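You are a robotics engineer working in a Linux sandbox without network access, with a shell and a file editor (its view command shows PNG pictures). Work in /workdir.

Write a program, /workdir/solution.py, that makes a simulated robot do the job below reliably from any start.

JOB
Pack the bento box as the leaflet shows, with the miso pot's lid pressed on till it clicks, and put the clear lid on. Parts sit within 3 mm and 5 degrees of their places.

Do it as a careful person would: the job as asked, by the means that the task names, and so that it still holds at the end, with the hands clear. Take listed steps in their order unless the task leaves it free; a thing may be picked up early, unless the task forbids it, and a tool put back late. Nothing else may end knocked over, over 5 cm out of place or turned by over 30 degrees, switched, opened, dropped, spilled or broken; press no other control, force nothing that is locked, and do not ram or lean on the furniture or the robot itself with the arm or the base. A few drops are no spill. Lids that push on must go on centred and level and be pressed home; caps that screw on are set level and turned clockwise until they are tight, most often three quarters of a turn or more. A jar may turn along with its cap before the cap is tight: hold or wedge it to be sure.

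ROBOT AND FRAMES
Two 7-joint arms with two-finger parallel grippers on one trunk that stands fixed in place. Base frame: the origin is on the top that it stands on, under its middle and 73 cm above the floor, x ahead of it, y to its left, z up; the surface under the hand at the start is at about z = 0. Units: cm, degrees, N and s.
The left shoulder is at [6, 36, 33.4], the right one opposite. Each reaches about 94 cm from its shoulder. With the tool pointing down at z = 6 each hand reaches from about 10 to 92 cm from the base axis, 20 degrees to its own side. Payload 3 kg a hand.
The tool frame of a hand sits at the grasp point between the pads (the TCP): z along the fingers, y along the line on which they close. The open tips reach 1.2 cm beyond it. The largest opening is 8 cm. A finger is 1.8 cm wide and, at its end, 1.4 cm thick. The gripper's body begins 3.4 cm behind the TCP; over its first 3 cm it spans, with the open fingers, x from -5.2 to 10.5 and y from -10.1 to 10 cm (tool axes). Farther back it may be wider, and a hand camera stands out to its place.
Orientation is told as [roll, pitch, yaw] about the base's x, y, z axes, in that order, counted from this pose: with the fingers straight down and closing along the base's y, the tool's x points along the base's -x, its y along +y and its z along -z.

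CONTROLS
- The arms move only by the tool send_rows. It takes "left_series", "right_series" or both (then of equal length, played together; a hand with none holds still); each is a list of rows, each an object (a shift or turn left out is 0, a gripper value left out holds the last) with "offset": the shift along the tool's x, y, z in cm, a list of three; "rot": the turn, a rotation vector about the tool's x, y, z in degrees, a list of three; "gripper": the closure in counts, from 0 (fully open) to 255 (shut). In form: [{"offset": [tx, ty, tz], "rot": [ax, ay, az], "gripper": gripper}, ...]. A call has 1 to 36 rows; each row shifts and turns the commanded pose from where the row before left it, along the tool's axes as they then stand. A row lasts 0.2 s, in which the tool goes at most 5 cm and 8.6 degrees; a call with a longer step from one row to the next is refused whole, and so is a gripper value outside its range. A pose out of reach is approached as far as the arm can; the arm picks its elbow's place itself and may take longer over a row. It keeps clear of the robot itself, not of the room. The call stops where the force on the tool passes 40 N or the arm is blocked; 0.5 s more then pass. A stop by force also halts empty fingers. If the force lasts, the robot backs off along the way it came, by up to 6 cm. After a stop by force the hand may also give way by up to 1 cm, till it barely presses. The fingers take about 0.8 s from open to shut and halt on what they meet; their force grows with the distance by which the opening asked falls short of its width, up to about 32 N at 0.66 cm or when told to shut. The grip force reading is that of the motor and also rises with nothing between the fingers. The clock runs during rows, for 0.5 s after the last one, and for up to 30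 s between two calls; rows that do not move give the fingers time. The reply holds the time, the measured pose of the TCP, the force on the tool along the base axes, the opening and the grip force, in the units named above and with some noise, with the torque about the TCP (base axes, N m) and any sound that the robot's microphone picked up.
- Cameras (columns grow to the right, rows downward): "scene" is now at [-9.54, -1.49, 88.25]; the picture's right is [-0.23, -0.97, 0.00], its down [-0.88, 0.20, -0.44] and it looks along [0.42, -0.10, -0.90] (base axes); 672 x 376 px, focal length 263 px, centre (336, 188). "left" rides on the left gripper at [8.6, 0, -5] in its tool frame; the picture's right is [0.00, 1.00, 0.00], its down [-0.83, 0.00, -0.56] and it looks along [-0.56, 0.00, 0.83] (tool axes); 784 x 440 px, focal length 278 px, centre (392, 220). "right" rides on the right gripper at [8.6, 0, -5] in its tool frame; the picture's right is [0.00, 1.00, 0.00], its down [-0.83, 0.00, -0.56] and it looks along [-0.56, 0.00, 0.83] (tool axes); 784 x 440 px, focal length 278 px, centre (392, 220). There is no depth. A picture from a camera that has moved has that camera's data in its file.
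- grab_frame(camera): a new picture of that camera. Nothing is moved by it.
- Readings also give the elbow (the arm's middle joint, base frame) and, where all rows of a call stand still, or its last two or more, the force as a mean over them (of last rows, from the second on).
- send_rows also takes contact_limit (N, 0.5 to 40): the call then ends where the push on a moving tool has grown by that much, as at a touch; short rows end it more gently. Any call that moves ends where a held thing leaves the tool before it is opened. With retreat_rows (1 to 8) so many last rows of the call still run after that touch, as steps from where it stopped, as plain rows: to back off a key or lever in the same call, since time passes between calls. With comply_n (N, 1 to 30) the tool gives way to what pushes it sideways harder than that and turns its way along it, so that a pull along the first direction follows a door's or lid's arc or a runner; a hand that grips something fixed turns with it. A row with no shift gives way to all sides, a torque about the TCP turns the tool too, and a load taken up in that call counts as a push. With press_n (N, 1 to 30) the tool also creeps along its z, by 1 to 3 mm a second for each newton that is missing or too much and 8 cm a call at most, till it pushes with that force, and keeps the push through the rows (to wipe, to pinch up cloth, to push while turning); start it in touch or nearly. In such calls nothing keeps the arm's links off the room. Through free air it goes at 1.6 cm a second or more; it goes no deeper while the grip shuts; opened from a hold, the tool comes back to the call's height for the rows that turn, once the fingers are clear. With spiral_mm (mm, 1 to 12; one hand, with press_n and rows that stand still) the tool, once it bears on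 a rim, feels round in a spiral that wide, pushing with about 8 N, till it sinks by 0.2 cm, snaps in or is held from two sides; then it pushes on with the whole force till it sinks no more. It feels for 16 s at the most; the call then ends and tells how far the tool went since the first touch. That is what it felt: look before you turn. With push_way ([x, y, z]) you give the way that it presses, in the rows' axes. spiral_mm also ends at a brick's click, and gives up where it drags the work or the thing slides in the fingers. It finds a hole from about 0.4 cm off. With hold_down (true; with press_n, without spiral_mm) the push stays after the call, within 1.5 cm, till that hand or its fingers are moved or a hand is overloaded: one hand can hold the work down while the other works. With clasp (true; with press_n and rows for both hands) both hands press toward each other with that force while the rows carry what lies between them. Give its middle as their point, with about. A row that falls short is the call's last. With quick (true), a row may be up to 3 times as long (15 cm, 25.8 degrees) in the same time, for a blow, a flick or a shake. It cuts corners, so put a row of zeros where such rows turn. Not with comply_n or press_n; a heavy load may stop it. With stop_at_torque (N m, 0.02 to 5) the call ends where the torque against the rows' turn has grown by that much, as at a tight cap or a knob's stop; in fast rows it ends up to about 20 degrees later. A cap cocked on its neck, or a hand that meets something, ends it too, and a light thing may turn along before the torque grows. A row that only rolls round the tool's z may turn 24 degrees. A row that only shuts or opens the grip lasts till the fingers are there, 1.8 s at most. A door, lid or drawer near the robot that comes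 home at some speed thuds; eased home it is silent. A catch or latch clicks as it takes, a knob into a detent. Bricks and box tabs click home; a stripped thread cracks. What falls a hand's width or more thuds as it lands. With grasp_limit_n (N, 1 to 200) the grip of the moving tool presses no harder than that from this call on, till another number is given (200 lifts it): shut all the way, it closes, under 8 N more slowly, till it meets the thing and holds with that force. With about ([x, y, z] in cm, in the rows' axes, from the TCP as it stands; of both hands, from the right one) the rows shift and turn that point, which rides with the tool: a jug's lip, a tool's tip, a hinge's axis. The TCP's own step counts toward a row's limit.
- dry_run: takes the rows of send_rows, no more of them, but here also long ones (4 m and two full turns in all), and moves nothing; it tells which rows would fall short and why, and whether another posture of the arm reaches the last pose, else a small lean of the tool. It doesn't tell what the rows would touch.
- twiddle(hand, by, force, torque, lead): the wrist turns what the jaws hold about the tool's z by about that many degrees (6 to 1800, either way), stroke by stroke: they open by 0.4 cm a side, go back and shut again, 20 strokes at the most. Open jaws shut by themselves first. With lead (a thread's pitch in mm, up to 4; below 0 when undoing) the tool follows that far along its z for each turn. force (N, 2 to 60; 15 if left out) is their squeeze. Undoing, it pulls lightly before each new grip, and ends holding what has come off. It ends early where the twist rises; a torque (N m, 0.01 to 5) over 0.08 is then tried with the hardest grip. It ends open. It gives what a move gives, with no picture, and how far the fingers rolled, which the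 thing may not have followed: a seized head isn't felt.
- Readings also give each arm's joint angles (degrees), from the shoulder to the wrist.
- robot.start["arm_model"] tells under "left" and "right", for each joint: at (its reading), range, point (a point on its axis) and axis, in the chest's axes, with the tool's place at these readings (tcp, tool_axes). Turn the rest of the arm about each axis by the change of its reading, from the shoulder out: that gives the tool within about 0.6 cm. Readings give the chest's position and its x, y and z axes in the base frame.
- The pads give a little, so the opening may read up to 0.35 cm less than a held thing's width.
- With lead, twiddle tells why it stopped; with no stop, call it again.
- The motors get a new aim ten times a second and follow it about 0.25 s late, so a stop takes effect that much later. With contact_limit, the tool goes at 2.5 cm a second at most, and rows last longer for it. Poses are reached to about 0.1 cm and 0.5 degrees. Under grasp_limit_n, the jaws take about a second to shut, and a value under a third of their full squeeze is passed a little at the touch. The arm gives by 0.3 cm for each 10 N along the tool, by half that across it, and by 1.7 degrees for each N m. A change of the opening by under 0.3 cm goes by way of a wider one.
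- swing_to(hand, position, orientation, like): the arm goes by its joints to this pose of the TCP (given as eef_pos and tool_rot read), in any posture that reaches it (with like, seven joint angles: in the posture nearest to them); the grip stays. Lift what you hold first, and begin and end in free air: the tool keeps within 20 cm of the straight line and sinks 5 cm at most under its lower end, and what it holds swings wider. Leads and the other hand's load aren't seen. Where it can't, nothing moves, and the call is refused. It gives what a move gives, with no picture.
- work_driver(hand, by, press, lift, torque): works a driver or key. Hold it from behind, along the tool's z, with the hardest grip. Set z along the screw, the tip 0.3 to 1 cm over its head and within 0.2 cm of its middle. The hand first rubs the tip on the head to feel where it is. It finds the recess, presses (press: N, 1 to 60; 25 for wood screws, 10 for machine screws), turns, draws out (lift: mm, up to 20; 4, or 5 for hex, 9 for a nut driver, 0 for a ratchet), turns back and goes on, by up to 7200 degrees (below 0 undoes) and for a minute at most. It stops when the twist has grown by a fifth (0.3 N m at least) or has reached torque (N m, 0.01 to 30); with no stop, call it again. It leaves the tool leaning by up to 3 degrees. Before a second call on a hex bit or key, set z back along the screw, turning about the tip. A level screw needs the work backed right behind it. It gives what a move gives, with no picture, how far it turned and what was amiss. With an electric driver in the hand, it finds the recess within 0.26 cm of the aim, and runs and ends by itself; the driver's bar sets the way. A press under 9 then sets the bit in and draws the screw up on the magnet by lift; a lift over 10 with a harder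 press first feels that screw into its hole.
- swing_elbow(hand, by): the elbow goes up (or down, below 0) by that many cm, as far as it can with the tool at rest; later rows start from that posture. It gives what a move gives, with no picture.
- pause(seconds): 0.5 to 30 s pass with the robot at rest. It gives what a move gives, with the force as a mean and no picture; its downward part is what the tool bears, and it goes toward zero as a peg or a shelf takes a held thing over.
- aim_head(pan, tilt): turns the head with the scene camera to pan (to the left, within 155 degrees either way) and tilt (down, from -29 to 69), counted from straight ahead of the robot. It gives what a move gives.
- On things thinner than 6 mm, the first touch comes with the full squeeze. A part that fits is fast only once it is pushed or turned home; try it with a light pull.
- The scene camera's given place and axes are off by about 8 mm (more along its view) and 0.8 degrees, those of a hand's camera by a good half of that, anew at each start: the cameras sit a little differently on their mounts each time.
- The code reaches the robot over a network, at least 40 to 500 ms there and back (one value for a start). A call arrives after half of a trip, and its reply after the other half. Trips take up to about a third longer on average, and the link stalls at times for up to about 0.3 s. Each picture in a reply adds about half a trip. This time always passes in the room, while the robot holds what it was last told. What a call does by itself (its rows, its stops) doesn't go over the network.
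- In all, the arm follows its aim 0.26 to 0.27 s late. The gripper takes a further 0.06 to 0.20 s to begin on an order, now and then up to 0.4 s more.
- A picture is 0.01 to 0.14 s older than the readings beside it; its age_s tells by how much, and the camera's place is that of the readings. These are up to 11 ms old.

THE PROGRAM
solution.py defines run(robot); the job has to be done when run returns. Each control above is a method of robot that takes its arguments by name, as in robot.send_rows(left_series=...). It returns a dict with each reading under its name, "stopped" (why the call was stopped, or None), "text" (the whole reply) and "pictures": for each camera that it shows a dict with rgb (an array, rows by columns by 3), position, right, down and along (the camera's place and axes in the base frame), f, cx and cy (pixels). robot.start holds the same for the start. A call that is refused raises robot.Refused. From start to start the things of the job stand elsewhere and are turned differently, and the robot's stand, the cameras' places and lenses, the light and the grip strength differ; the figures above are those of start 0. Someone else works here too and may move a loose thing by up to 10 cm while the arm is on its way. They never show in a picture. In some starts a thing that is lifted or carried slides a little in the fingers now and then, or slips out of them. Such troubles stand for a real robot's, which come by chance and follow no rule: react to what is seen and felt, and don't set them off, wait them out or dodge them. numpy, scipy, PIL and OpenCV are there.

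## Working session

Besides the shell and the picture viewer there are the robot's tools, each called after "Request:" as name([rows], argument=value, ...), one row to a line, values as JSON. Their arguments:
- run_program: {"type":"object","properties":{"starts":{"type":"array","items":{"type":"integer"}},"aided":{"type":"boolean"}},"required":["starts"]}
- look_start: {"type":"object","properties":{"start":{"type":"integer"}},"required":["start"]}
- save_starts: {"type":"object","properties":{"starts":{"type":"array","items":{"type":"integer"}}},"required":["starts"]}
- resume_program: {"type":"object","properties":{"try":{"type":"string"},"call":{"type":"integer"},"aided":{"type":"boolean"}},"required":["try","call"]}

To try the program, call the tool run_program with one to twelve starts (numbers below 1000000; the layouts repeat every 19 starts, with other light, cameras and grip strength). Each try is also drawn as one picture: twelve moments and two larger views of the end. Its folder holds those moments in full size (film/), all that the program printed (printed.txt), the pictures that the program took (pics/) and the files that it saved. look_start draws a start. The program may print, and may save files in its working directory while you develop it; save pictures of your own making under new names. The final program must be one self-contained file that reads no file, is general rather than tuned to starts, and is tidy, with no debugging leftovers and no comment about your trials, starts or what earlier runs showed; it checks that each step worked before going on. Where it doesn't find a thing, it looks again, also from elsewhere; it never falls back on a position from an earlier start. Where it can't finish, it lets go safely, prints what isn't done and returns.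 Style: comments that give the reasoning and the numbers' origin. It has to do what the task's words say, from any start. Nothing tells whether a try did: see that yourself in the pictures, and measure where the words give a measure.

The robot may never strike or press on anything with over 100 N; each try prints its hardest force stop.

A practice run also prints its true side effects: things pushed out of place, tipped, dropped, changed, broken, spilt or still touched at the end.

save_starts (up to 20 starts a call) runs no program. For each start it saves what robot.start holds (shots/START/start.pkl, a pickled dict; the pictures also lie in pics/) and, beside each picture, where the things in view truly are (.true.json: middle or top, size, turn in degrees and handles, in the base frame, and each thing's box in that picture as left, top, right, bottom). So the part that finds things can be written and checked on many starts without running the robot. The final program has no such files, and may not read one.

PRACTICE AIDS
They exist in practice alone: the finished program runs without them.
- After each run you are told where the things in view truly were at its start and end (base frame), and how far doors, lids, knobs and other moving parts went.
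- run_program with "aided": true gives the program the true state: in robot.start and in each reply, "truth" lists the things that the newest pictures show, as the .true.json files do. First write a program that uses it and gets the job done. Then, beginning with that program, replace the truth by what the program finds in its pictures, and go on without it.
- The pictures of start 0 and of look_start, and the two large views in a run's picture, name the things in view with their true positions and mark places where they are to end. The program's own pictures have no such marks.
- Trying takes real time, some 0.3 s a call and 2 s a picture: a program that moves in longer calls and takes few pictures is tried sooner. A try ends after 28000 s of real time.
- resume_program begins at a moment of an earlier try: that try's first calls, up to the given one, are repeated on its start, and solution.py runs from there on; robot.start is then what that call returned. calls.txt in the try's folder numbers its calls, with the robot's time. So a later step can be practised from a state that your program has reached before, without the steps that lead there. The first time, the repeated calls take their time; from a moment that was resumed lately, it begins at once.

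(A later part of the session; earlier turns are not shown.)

```bash
cd /workdir; echo == 12; grep -A60 "RESULT meatball" runs/024_start12/notes.txt | grep -v "\[pic" | cut -c1-170 | head -50; echo == 18; grep -E "calibrated|BRING miso|   no " runs/024_start18/notes.txt | cut -c1-200; tail -32 runs/024_start18/notes.txt | cut -c1-150
```

```text
== 12
RESULT meatball [-0.3  -0.38] 0.49 0.0 true [-0.25 -0.46 -0.6   0.  ] tilt 22 top 4.3
   PINCH meatball [0.24 0.37]
   pinched 2.84 [ 0.    0.04 -0.05  0.    0.    0.  ]
   box [0.   0.03 0.   0.01] 0.70 err [ 0.01 -0.04  0.   -0.4 ]
   see meatball [ 35.34 -13.18   0.9  -85.4 ] 0.76 err [ 0.04 -0.08  0.8   0.  ] tilt 26
   rim [-0.02 -0.03  0.   -0.02] 0.99
RESULT meatball [-0.01 -0.13] 0.13 0.0 true [-0.03 -0.18 -0.8   0.  ] tilt 26 top 4.4
BRING cherry tomato [ 16.74  28.62   0.8  -90.  ] right [ 17.1   28.41   2.98 150.   -31.     0.  ] 4.30 put [ 40.86  26.79   2.18 150.   -31.     0.  ] False 10.40
   see cherry tomato [ 16.81  28.57   0.8  -90.  ] 0.34 err [ 0.11 -0.13  0.    0.  ]
   box [-0.02  0.01  0.   -0.02] 0.76 err [-0.01 -0.03  0.   -0.42]
   FIND cherry tomato [ 16.64  28.66   0.8  -90.  ] 0.95849377 err [-0.06 -0.04  0.    0.  ]
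BRING cherry tomato [ 16.64  28.66   0.8  -90.  ] right [ 17.    28.45   2.98 150.   -31.     0.  ] 4.30 put [ 40.86  26.79   2.18 150.   -31.     0.  ] False 24.20
   see cherry tomato [ 16.45  28.88   0.8  -90.  ] 0.29 err [-0.25  0.18  0.    0.  ]
   box [ 0.02 -0.01  0.   -0.01] 0.75 err [ 0.   -0.05  0.   -0.43]
   FIND cherry tomato [ 16.68  28.64   0.8  -90.  ] 0.96405506 err [-0.02 -0.06  0.    0.  ]
BRING cherry tomato [ 16.68  28.64   0.8  -90.  ] right [ 17.04  28.43   2.98 150.   -31.     0.  ] 4.30 put [ 40.86  26.79   2.18 150.   -31.     0.  ] False 37.00
   see cherry tomato [ 16.77  28.59   0.8  -90.  ] 0.27 err [ 0.07 -0.11  0.    0.  ]
   box [ 0.02  0.    0.   -0.05] 0.75 err [ 0.02 -0.05  0.   -0.48]
   FIND cherry tomato [ 16.66  28.67   0.8  -90.  ] 0.96231 err [-0.04 -0.03  0.    0.  ]
BRING cherry tomato [ 16.66  28.67   0.8  -90.  ] right [ 17.02  28.46   2.98 150.   -31.     0.  ] 4.30 put [ 40.86  26.79   2.18 150.   -31.     0.  ] False 8.60
   see cherry tomato [ 16.75  28.63   0.8  -90.  ] 0.36 err [ 0.05 -0.07  0.    0.  ]
   box [-0.02 -0.01  0.    0.06] 0.76 err [ 0.   -0.05  0.   -0.42]
   FIND cherry tomato [ 16.66  28.65   0.8  -90.  ] 0.95755124 err [-0.04 -0.05  0.    0.  ]
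BRING cherry tomato [ 16.66  28.65   0.8  -90.  ] right [ 17.02  28.45   2.98 150.   -31.     0.  ] 4.30 put [ 40.86  26.79   2.18 150.   -31.     0.  ] False 23.40
   see cherry tomato [ 16.75  28.61   0.8  -90.  ] 0.31 err [ 0.05 -0.09  0.    0.  ]
   box [0.01 0.02 0.   0.  ] 0.77 err [ 0.01 -0.03  0.   -0.42]
   FIND cherry tomato [ 16.64  28.63   0.8  -90.  ] 0.9535004 err [-0.06 -0.07  0.    0.  ]
BRING cherry tomato [ 16.64  28.63   0.8  -90.  ] right [ 17.    28.43   2.98 150.   -31.     0.  ] 4.30 put [ 40.86  26.79   2.18 150.   -31.     0.  ] False 36.90
   see cherry tomato [ 16.67  28.69   0.8  -90.  ] 0.34 err [-0.03 -0.01  0.    0.  ]
   box [-0.01 -0.01  0.   -0.01] 0.77 err [ 0.   -0.04  0.   -0.43]
   FIND cherry tomato [ 16.69  28.64   0.8  -90.  ] 0.9592837 err [-0.01 -0.06  0.    0.  ]
BRING cherry tomato [ 16.69  28.64   0.8  -90.  ] right [ 17.04  28.43   2.98 150.   -31.     0.  ] 4.30 put [ 40.86  26.79   2.18 150.   -31.     0.  ] False 8.90
   see cherry tomato [ 16.47  28.81   0.8  -90.  ] 0.29 err [-0.23  0.11  0.    0.  ]
   box [ 0.02 -0.01  0.   -0.  ] 0.75 err [ 0.02 -0.05  0.   -0.43]
   FIND cherry tomato [ 16.69  28.64   0.8  -90.  ] 0.9582371 err [-0.01 -0.06  0.    0.  ]
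BRING cherry tomato [ 16.69  28.64   0.8  -90.  ] right [ 17.04  28.43   2.98 150.   -31.     0.  ] 4.30 put [ 40.86  26.79   2.18 150.   -31.     0.  ] False 23.40
   see cherry tomato [ 16.8   28.59   0.8  -90.  ] 0.36 err [ 0.1  -0.11  0.    0.  ]
== 18
calibrated right [ 0.07 -0.06  0.   -0.47 -0.74 -0.28] [ 28.15  -4.69   0.   -86.41] 0.73
calibrated left [ 0.06 -0.44 -1.15  0.01 -0.11  0.25] [ 27.77  -4.53   0.   -86.18] 0.59
calibrated left [ 0.11 -0.43 -1.17 -0.01 -0.2   0.23] [ 27.78  -4.51   0.   -86.18] 0.57
calibrated left [ 0.1  -0.41 -1.16  0.03 -0.14  0.24] [ 27.77  -4.52   0.   -86.2 ] 0.60
   carried 3.09 slide [0.   0.05 0.01 0.22] tilt 0
   down [ 0.03  0.03  0.15 -0.1  -0.2   0.  ]
   [pic 73 call 360 t 581 locate_box]
   box [-0.02 -0.    0.   -0.03] 0.86 err [-0.07  0.06  0.   -0.15]
   [pic 74 call 362 t 583 inspect]
   see sushi roll [ 24.   -10.55   0.5  -87.01] 0.86 err [-0.1   0.05  0.   -1.01]
   rim [-0.03 -0.06  0.   -0.03] 0.82
RESULT sushi roll [-0.14 -0.  ] 0.14 0.8 true [-0.09 -0.01  0.    0.15] tilt 0 top 3.1
   [pic 75 call 366 t 593 calibrate]
   [pic 76 call 368 t 596 calibrate]
   [pic 77 call 370 t 598 calibrate]
   [pic 78 call 372 t 602 calibrate]
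   [pic 79 call 374 t 606 calibrate]
calibrated left [ 0.06 -0.44 -1.15  0.01 -0.11  0.25] [ 27.77  -4.53   0.   -86.18] 0.59
   [pic 80 call 376 t 609 locate_box]
   box [0.24 0.34 0.   0.01] 0.81 err [-0.18  0.22  0.   -0.17]
   [pic 81 call 378 t 616 calibrate]
   [pic 82 call 380 t 619 calibrate]
   [pic 83 call 382 t 621 calibrate]
   [pic 84 call 384 t 625 calibrate]
   [pic 85 call 386 t 629 calibrate]
calibrated left [ 0.11 -0.43 -1.17 -0.01 -0.2   0.23] [ 27.78  -4.51   0.   -86.18] 0.57
   [pic 86 call 388 t 632 locate_box]
   box [0.23 0.32 0.   0.01] 0.81 err [-0.18  0.21  0.   -0.17]
   [pic 87 call 390 t 638 calibrate]
   [pic 88 call 392 t 641 calibrate]
   [pic 89 call 394 t 644 calibrate]
   [pic 90 call 396 t 648 calibrate]
   [pic 91 call 398 t 652 calibrate]
calibrated left [ 0.1  -0.41 -1.16  0.03 -0.14  0.24] [ 27.77  -4.52   0.   -86.2 ] 0.60
   [pic 92 call 400 t 654 locate_box]
   box [0.26 0.33 0.   0.02] 0.84 err [-0.17  0.21  0.   -0.18]
```

```bash
cd /workdir; cat > tools/sum.sh <<'E'
#!/bin/bash
# one-screen summary of a batch: events and worst true errors at the review
for d in /workdir/runs/$1_start*; do echo "== $(basename $d) $(cat $d/printed.txt 2>/dev/null | head -3)"
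python3 - $d <<'P'
import sys,re,numpy as np
N=open(sys.argv[1]+'/notes.txt').read().split('\n');part='';ev=[];rev=False;res=[]
for n in N:
    if n.startswith('BRING'): part=n[6:].split(' [')[0];side=re.search(r'(left|right)',n)[1][0];ev.append((part,side,[]))
    if n.startswith('REVIEW'): rev=True;ev.append(('REVIEW','',[]))
    for k in ('LOST','MISSED','BLOCKED','PUT BACK','NO NUDGE','NUDGE','PINCH','FIND','lid touch','aside 0.','aside -','   no ','passed its limit','RIGHTING'):
        if k in n and ev: ev[-1][2].append(k.strip());break
    m=re.match(r'RESULT (.+?) (\[.*)?true \[(.*?)\] tilt (\d+)',n)
    if m and rev: v=[float(x) for x in m[3].split()];res.append((m[1],round(float(np.hypot(*v[:2])),2),abs(v[3]),int(m[4])))
print('  ','; '.join('%s(%s) %s'%(p,s,','.join(e)) for p,s,e in ev if e and e!=['lid touch']))
if res: print('   worst',sorted(res,key=lambda r:-r[1])[:3],'turn',max(r[2] for r in res),'tilt',max(r[3] for r in res))
P
done
E
chmod +x tools/sum.sh; tools/sum.sh 024
```

```text
== 024_start10 
   meatball(r) no
   worst [('omelette slice', 0.15, 0.37, 0), ('orange side cup', 0.13, 0.0, 0), ('sushi roll', 0.12, 1.32, 0)] turn 1.32 tilt 26
== 024_start11 
   meatball(r) no; REVIEW() NUDGE
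   worst [('cherry tomato', 0.2, 0.0, 0), ('rice roll', 0.13, 0.72, 0), ('green side cup', 0.12, 0.0, 0)] turn 2.25 tilt 0
== 024_start12 Stopped: the cherry tomato could not be packed. Not done: cherry tomato, sushi roll, sushi roll, miso pot, pot lid, bento lid.
   long divider(r) aside 0.; meatball(r) PINCH; cherry tomato(r) FIND; cherry tomato(r) FIND; cherry tomato(r) FIND; cherry tomato(r) FIND; cherry tomato(r) FIND; cherry tomato(r) FIND; cherry tomato(r) FIND; cherry tomato(r) FIND
== 024_start13 
   rice roll(r) LOST,FIND; meatball(r) PINCH; cherry tomato(r) FIND; sushi roll(l) NUDGE; REVIEW() NUDGE
   worst [('orange side cup', 0.3, 0.0, 0), ('green side cup', 0.14, 0.0, 0), ('bento lid', 0.14, 0.13, 0)] turn 1.11 tilt 26
== 024_start14 
   meatball(r) PINCH; cherry tomato(r) PINCH,PINCH; sushi roll(l) LOST,FIND; sushi roll(l) NUDGE; REVIEW() NUDGE,NUDGE,PINCH,PINCH
   worst [('meatball', 0.26, 0.0, 10), ('green side cup', 0.24, 0.0, 0), ('orange side cup', 0.22, 0.0, 0)] turn 1.59 tilt 180
== 024_start16 
   cherry tomato(r) PINCH,PINCH; REVIEW() NUDGE; bento lid(l) FIND
   worst [('green side cup', 0.19, 0.0, 0), ('cherry tomato', 0.15, 0.0, 0), ('orange side cup', 0.14, 0.0, 0)] turn 1.71 tilt 0
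== 024_start18 Stopped: the box does not keep still enough to set the camera by. Not done: miso pot, pot lid, bento lid.
   meatball(r) PINCH,PINCH; cherry tomato(r) PINCH
== 024_start7 
   rice roll(l) NUDGE; meatball(r) PINCH; pot lid(l) lid touch,NUDGE; REVIEW() NUDGE,PINCH
   worst [('meatball', 0.29, 0.0, 0), ('orange side cup', 0.25, 0.0, 0), ('orange side cup', 0.21, 0.0, 0)] turn 1.02 tilt 0
```

```bash
cd /workdir; ls; wc -l src/*; cat src/00_head.py
```

```text
build.sh
dev
pics
runs
shots
solution.py
src
src_v1
src_v2
start0
tools
view
  122 src/00_head.py
  286 src/10_arm.py
   27 src/20_truth.py
  438 src/20_vision.py
   55 src/25_dev.py
  898 src/30_job.py
 1826 total
"""Packs the bento box as its leaflet shows. Units: cm, degrees, N."""
from collections import namedtuple
from dataclasses import dataclass
from itertools import product

import cv2
import numpy as np
from scipy.ndimage import gaussian_filter1d, minimum_filter1d
from scipy.optimize import least_squares
from scipy.spatial.transform import Rotation

# A thing's pose is [x, y, height of its foot, yaw]; a tool's pose is
# [x, y, z, yaw, pitch, roll], the pitch being a lean about the line on which it closes.


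@dataclass(frozen=True)
class Part:
    name: str
    size: tuple          # along its own x, y and z; the fingers close along y
    period: int          # turn after which it is the same again; 0 for a round thing
    bite: float = 0.0    # how far the finger tips go down past its top
    force: float = 8.0   # squeeze: food is soft, the cups are thin
    drop: float = 0.0    # height from which it is let go in the box


@dataclass(eq=False)
class Thing:
    part: Part
    pose: np.ndarray
    place: np.ndarray = None   # in the box's frame, once it has been packed


# The fingers flare out 1.9 cm above their tips and would wedge against the box's wall, so
# the wide pieces are held by their top and let go a little above the floor. A ball is held
# just below its middle and let go with the tips still above its cup's rim.
BOX = Part('bento box', (24.4, 18.4, 4.8), 180)
LONG_DIVIDER = Part('long divider', (23.4, 0.4, 3.8), 180, 1.7, 200)
SHORT_DIVIDER = Part('short divider', (17.4, 0.4, 3.8), 180, 1.7, 200)
RICE = Part('rice roll', (3.0, 5.0, 3.0), 180, 0.9, 8, 0.25)
OMELETTE = Part('omelette slice', (3.2, 4.8, 2.4), 180, 0.75, 8, 0.45)
GREEN_CUP = Part('green side cup', (4.75, 4.75, 2.1), 0, 0.55, 5, 0.5)
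ORANGE_CUP = Part('orange side cup', (4.75, 4.75, 2.1), 0, 0.55, 5, 0.5)
MEATBALL = Part('meatball', (3.1, 3.1, 2.8), 0, 1.55, 6, 0.55)
TOMATO = Part('cherry tomato', (2.9, 2.9, 2.6), 0, 1.45, 6, 0.65)
SUSHI = Part('sushi roll', (3.1, 3.1, 2.6), 360, 1.6, 6, 0.15)
POT = Part('miso pot', (2.8, 2.8, 2.6), 0, 1.6, 8, 0.15)
POT_LID = Part('pot lid', (3.1, 3.1, 1.1), 0, 0.8, 200)
CLEAR_LID = Part('bento lid', (25.4, 19.4, 3.3), 180, 1.3, 200)

FLOOR = 0.5        # the box's floor above the table
RIM = 4.8          # and its rim
RACK = 1.0         # the dividers' foot in their rack
BOARD = 0.8        # the chopping board's top above the table
COVERED = 3.8      # the clear lid's foot when it is home on the box

DIVIDERS = (LONG_DIVIDER, SHORT_DIVIDER)
CUPS = (GREEN_CUP, ORANGE_CUP)
BALLS = (TOMATO, MEATBALL)
# What sits in or on another part, and how far above that part's foot.
SEATS = {MEATBALL: (ORANGE_CUP, 0.4), TOMATO: (GREEN_CUP, 0.4), POT_LID: (POT, 2.0)}

# The leaflet's steps in their order, each with its place as measured on the
# leaflet's plan: from the box's middle to the right, away from the reader, up, turn.
LEAFLET = [
    (LONG_DIVIDER, (0, 0, FLOOR, 0)),
    (SHORT_DIVIDER, (0, 0, FLOOR, 90)),
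    (RICE, (-9.6, 4.5, FLOOR, 0)),
    (RICE, (-6.0, 4.5, FLOOR, 0)),
    (RICE, (-2.4, 4.5, FLOOR, 0)),
    (OMELETTE, (-8.3, -4.5, FLOOR, 0)),
    (OMELETTE, (-3.7, -4.5, FLOOR, 0)),
    (ORANGE_CUP, (8.7, 4.5, FLOOR, 0)),
    (GREEN_CUP, (3.3, 4.5, FLOOR, 0)),
    (MEATBALL, (8.7, 4.5, FLOOR + 0.4, 0)),
    (TOMATO, (3.3, 4.5, FLOOR + 0.4, 0)),
    (SUSHI, (2.4, -4.5, FLOOR, 0)),
    (SUSHI, (6.0, -4.5, FLOOR, 0)),
    (POT, (9.6, -4.5, FLOOR, 0)),
    (POT_LID, (9.6, -4.5, FLOOR + 2.0, 0)),
    (CLEAR_LID, (0, 0, COVERED, 0)),
]


class Trouble(Exception):
    """A step that could not be done."""


def wrap(angle, period=360):
    return (angle + period / 2) % period - period / 2


def heading(yaw):
    return np.array([np.cos(np.radians(yaw)), np.sin(np.radians(yaw))])


def bearing(vector):
    return np.degrees(np.arctan2(vector[1], vector[0]))


def apart(a, b):
    """Distance between two places, seen from above."""
    return float(np.hypot(a[0] - b[0], a[1] - b[1]))


def placed(pose, points):
    """Points of a thing's own frame, in the base frame."""
    c, s = heading(pose[3])
    return np.asarray(points, float) @ np.array([[c, s, 0], [-s, c, 0], [0, 0, 1]]) + pose[:3]


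def compose(pose, inner):
    """The pose of what sits at `inner` in the frame of a thing at `pose`."""
    return np.append(placed(pose, inner[:3]), pose[3] + inner[3])


def relative(pose, other):
    """The pose `other` in the frame of a thing at `pose`."""
    c, s = heading(pose[3])
    x, y, z = other[:3] - pose[:3]
    return np.array([c * x + s * y, c * y - s * x, z, other[3] - pose[3]])
```

```bash
cd /workdir; cat src/10_arm.py
```

```text
# ------------------------------------------------------------------ the arms

SHOULDERS = {'left': np.array([6.0, 36.0, 33.4]), 'right': np.array([6.0, -36.0, 33.4])}
CAMERA_MOUNT = np.array([8.62, 0.0, -5.05])
CAMERA_DOWN = 34     # the pitch at which a hand's camera looks straight down
TIP = 1.2            # the finger tips beyond the TCP
FARTHEST = 66.0      # x that the wrist's top may reach: the wall behind the leaflet is at 75
TRAVEL = 8.5         # TCP height at which the finger tips clear the box's rim by 2.5 cm


def tool_axes(yaw, pitch, roll=0.0):
    turn = Rotation.from_euler('xyz', [roll, pitch, yaw], degrees=True)
    return turn.as_matrix() @ np.diag([-1.0, 1.0, -1.0])


def tool_for_camera(x, y, z, yaw, pitch):
    """The tool's pose that puts its camera at x, y, z."""
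    return np.r_[np.array([x, y, z]) - tool_axes(yaw, pitch) @ CAMERA_MOUNT, yaw, pitch, 0]


def overreach(tool):
    """How far the wrist, whose top is 31 behind the TCP, comes too near the back wall."""
    return max(tool[0] - 31 * tool_axes(*tool[3:])[0, 2] - FARTHEST, 0)


def raised(tool, z):
    return np.r_[tool[:2], z, tool[3:]]


def swung(tool, pivot, turn):
    """The tool's pose after a turn (a rotation vector in the base's axes) about a point."""
    rotation = Rotation.from_rotvec(turn, degrees=True)
    axes = rotation.as_matrix() @ tool_axes(*tool[3:]) @ tool_axes(0, 0)
    roll, pitch, yaw = Rotation.from_matrix(axes).as_euler('xyz', degrees=True)
    return np.r_[pivot + rotation.apply(tool[:3] - pivot), tool[3] + wrap(yaw - tool[3]), pitch, roll]


def hand_blocks(opening):
    """The hand as blocks (lowest and highest corner) in the tool's frame, for y >= 0.

    The first three are the body, the electronics and the camera; the others make
    a finger, which is 1.4 thick and from 1.9 above its tip flares by 0.7 for each cm.
    """
    blocks = [[[-2.7, -1, -12], [2.7, 10.1, -3.4]],
              [[-5.7, -1, -12], [-2.7, 3.5, -5.2]],
              [[2.7, -1, -12], [11.0, 2.4, -5.7]]]
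    for flare in (0, 0.15, 0.3, 0.45, 0.6, 0.75, 0.9, 1.2):
        lowest = TIP - (1.85 + flare / 0.7 if flare else 0)
        blocks.append([[-0.9, opening / 2, -3.4], [0.9, opening / 2 + 1.38 + flare, lowest]])
    return np.array(blocks)


class Arm:
    """One arm. Rows are steps from the commanded pose, so that pose is tracked here."""

    def __init__(self, robot, side):
        self.robot, self.side = robot, side
        self.sign = 1 if side == 'right' else -1
        self.shoulder = SHOULDERS[side]
        self.other_shoulder = SHOULDERS['left' if side == 'right' else 'right']
        self.aim = np.zeros(6)
        self.holding = False
        self.clicks = 0
        self._read(robot.start)
        self._adopt()
        # The places given with the pictures are all about 1 mm aside from what
        # the tool's own reading implies, and it is that reading that the grip goes by.
        self.camera_shift = (self.at[:3] + tool_axes(*self.at[3:]) @ CAMERA_MOUNT
                             - robot.start['pictures'][side]['position'])

    def _read(self, reply):
        def reading(name):
            return reply[f'{self.side}_{name}']
        roll, pitch, yaw = reading('tool_rot')
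        self.at = np.r_[reading('eef_pos'), self.aim[3] + wrap(yaw - self.aim[3]), pitch, roll]
        self.opening = reading('opening')
        self.joints = reading('joint angles')
        text = reply.get('text', '')
        self.text = text  # DEV
        self.force = np.array(reply.get(f'{self.side}_mean force', reading('wrist_force')))  # DEV
        self.torque = np.array(reading('torque'))  # DEV
        self.clicks += any(line.startswith('heard') and ('snap' in line or 'click' in line)
                           for line in text.splitlines())
        if 'left the tool' in text or self.opening < 0.15:
            self.holding = False

    def _adopt(self):
        """After a stop, or a pose out of reach, the robot goes on from where it is."""
        self.aim = self.at.copy()

    def _rows(self, way, step, turn):
        """Rows through the poses of `way`, each with the pose that it ends at."""
        rows, last, axes = [], self.aim, tool_axes(*self.aim[3:])
        for goal in way:
            start = last
            count = max(np.linalg.norm(goal[:3] - start[:3]) / step,
                        np.linalg.norm(goal[3:] - start[3:]) / turn, 1)
            for pose in np.linspace(start, goal, int(np.ceil(count)) + 1)[1:]:
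                new_axes = tool_axes(*pose[3:])
                rot = Rotation.from_matrix(axes.T @ new_axes).as_rotvec(degrees=True)
                row = {'offset': (axes.T @ (pose[:3] - last[:3])).tolist(), 'rot': rot.tolist()}
                rows.append((row, pose))
                last, axes = pose, new_axes
        return rows

    def _send(self, rows, **options):
        reply = self.robot.send_rows(**{f'{self.side}_series': rows}, **options)
        self._read(reply)
        return reply['stopped']

    def move(self, *way, step=4.0, opening=None, **options):
        """Goes through the poses in straight lines. Tells whether it got to the last."""
        rows = self._rows([np.asarray(pose, float) for pose in way], step, turn=6.5)
        if opening is not None:
            # The fingers are empty; under a grasp limit they would close too slowly.
            rows[0][0]['gripper'], options['grasp_limit_n'] = self._counts(opening), 200
        for first in range(0, len(rows), 36):
            batch = rows[first:first + 36]
            self.aim = batch[-1][1]
            stopped = self._send([row for row, _ in batch], **options)
            if (stopped or np.linalg.norm(self.at[:3] - self.aim[:3]) > 0.6
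                    or np.abs(self.at[3:] - self.aim[3:]).max() > 3):
                self._adopt()
                return False
        return True

    def feel_to(self, goal, limit=3.0, step=0.5):
        """Goes slowly to `goal`, unless it touches something with `limit` first."""
        return self.move(self.aim + goal - self.at, step=step, contact_limit=limit)

    def trim(self, goal, within=0.06):
        """Takes out what is read to be left of the way to `goal`. Tells whether it moved freely.

        The joints stick and slip by about 1 mm, so a full correction would overshoot.
        """
        for _ in range(5):
            error = goal - self.at
            if np.hypot(*error[:2]) < within and abs(error[2]) < 0.12 and abs(error[3]) < 5 * within:
                break
            if not self.move(self.aim + 0.65 * error, contact_limit=3):
                return False
        return True

    def drag(self, shift, force):
        """Moves by `shift` while pressing down; the first rows let the push build up."""
        self.move(*[self.aim] * 3, self.aim + shift, step=0.1, press_n=force)
        self._adopt()

    @staticmethod
    def _counts(opening):
        return int(round(255 * (1 - min(max(opening, 0), 8) / 8)))

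    def open_to(self, opening):
        self.holding = False
        if self._send([{'gripper': self._counts(opening)}]):
            self._adopt()

    def shut(self, force):
        if self._send([{'gripper': 255}], grasp_limit_n=force):
            self._adopt()

    def rest(self, seconds=0.5):
        self._read(self.robot.pause(seconds=seconds))

    def azimuth(self, place):
        return bearing(place[:2] - self.shoulder[:2])

    def yaw_for(self, place, yaw):
        """`yaw` plus the whole turns that the last joint needs (its range: -209 to 119)."""
        middle = self.azimuth(place) + self.sign * 45
        return middle + wrap(yaw - middle)

    def reach(self, tool):
        """How far (cm) a pose lies within what the arm reaches with its elbow up.

        From the arm's model: the wrist is 20.7 behind the TCP and 8.8 to the side
        of the tool's axis, and can be from 21.1 to 71.9 away from the shoulder.
        """
        along = tool_axes(*tool[3:])[:, 2]
        flange = tool[:3] - 20.7 * along - self.shoulder
        outward = np.append(flange[:2], 0)
        outward -= (outward @ along) * along
        wrist = np.linalg.norm(flange - 8.8 * outward / np.linalg.norm(outward))
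        return min(wrist - 21.3, 70.5 - wrist)

    def ease(self, tool):
        """Like `reach`, with the last joint's range and the back wall counted in."""
        if overreach(tool) > 0.01:
            return -overreach(tool)
        return min(self.reach(tool), (150 - abs(tool[3] - self.azimuth(tool) - self.sign * 45)) / 10)

    def base_gap(self, tool):
        """How far the hand's body is from the axis of the other arm's base; it needs about 10 cm."""
        corners = np.array([[x, side * high[1], high[2]] for low, high in hand_blocks(0)[:3]
                            for x in (low[0], high[0]) for side in np.linspace(-1, 1, 5)])
        points = corners @ tool_axes(*tool[3:]).T + tool[:3]
        return np.hypot(*(points[:, :2] - self.other_shoulder[:2]).T).min()

    def eased(self, tool):
        """A pose shifted till it is in easy reach, and clear of the wall and the other arm's base."""
        tool = tool - [overreach(tool), 0, 0, 0, 0, 0]
        for _ in range(40):
            if self.reach(tool) < 1.5:
                tool[:2] += heading(self.azimuth(tool)) * (1 if apart(tool, self.shoulder) < 50 else -1)
            elif self.base_gap(tool) < 12:
                tool[:2] += heading(bearing(tool[:2] - self.other_shoulder[:2]))
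            else:
                break
        return tool

    def can_follow(self, *way):
        """Asks the robot whether all of this way is in reach and clear of itself."""
        rows = [row for row, _ in self._rows(way, step=25.0, turn=60.0)]
        return 'fall short' not in self.robot.dry_run(**{f'{self.side}_series': rows})['text']

    def route(self, start, goal, height=TRAVEL):
        """A way from one pose to another: up, across and down.

        It bends round the arm's own shoulder, which the tool can't come near. Near the
        other arm's base it goes straight in and out, and turns only from 25 cm off,
        where even the clear lid's corners pass.
        """
        height = max(height, min(start[2], goal[2]))
        rise, arrive = (raised(pose, max(height, pose[2])) for pose in (start, goal))
        leave, come = rise.copy(), arrive.copy()
        for pose in (leave, come):
            away = pose[:2] - self.other_shoulder[:2]
            pose[:2] += heading(bearing(away)) * max(25 - np.hypot(*away), 0)
        across = np.linspace(leave, come, int(max(apart(leave, come) / 12, abs(come[3] - leave[3]) / 20)) + 2)
        nearest = min(apart(leave, self.shoulder), apart(come, self.shoulder), 40)
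        for pose in across[1:-1]:
            pose[:2] += heading(self.azimuth(pose)) * max(nearest - apart(pose, self.shoulder), 0)
            pose[:] = self.eased(pose)
        way, last = [], start
        for pose in [rise, *across, arrive, goal]:
            if np.abs(pose - last).max() > 0.02:
                way.append(pose)
                last = pose
        return way or [goal]

    def travel(self, goal, height=TRAVEL, **options):
        return self.move(*self.route(self.aim, np.asarray(goal, float), height), **options)

    def rise(self, height=TRAVEL, step=1.5):
        """Goes straight up, to `height` and by 3 cm at least."""
        return self.move(raised(self.aim, max(height, self.aim[2] + 3)), step=step)

    def swing(self, x, y, z, yaw):
        """Goes by the joints to an upright pose, with the elbow in the upright plane through it.

        The two links are 32.66 and 39.28 long. The hand has to be empty.
        """
        pose = np.array([x, y, z, yaw, 0, 0], float)
        azimuth, out, up = self.azimuth(pose), apart(pose, self.shoulder) - 8.8, z - 12.7
        span = min(np.hypot(out, up), 70)
        elbow = 206.8 - np.degrees(np.arccos((32.66**2 + 39.28**2 - span**2) / (2 * 32.66 * 39.28)))
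        upper = bearing([up, out]) - 14.6 - np.degrees(
            np.arccos((32.66**2 + span**2 - 39.28**2) / (2 * 32.66 * span)))
        like = [self.sign * azimuth, upper, 0, elbow, 0, 180 - upper - elbow, self.sign * (azimuth - yaw)]
        self.rise(16, 4)
        try:
            self._read(self.robot.swing_to(hand=self.side, position=pose[:3].tolist(),
                                           orientation=[0, 0, float(wrap(yaw))],
                                           like=[float(angle) for angle in like]))
        except self.robot.Refused:
            return False
        self.at[3] = yaw + wrap(self.at[3] - yaw)
        self.aim = pose if np.abs(self.at - pose).max() < 1 else self.at.copy()
        return self.aim is pose

    def lift_elbow(self, sunk=40):
        """Near its shoulder the arm lets its elbow sink outward, where it could meet a wall."""
        if abs(self.joints[2]) >= sunk:
            radius = np.clip(apart(self.aim, self.shoulder), 36, 65)
            place = self.shoulder[:2] + radius * heading(self.azimuth(self.aim))
            self.swing(*place, 22, self.yaw_for(place, self.aim[3]))

    def park(self):
        """Waits on its own side of the table, so high that the other arm passes below."""
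        spot = np.r_[(50.0, -37, 58) if self.side == 'right' else (42.0, 46, 42), 0, 0, 0]
        if np.abs(self.aim - spot).max() < 1:
            return
        self.rise(16, 4)
        if not (self.travel(spot, height=16) or self.swing(*spot[:4])):
            raise Trouble(f'the {self.side} arm does not get out of the way')
```

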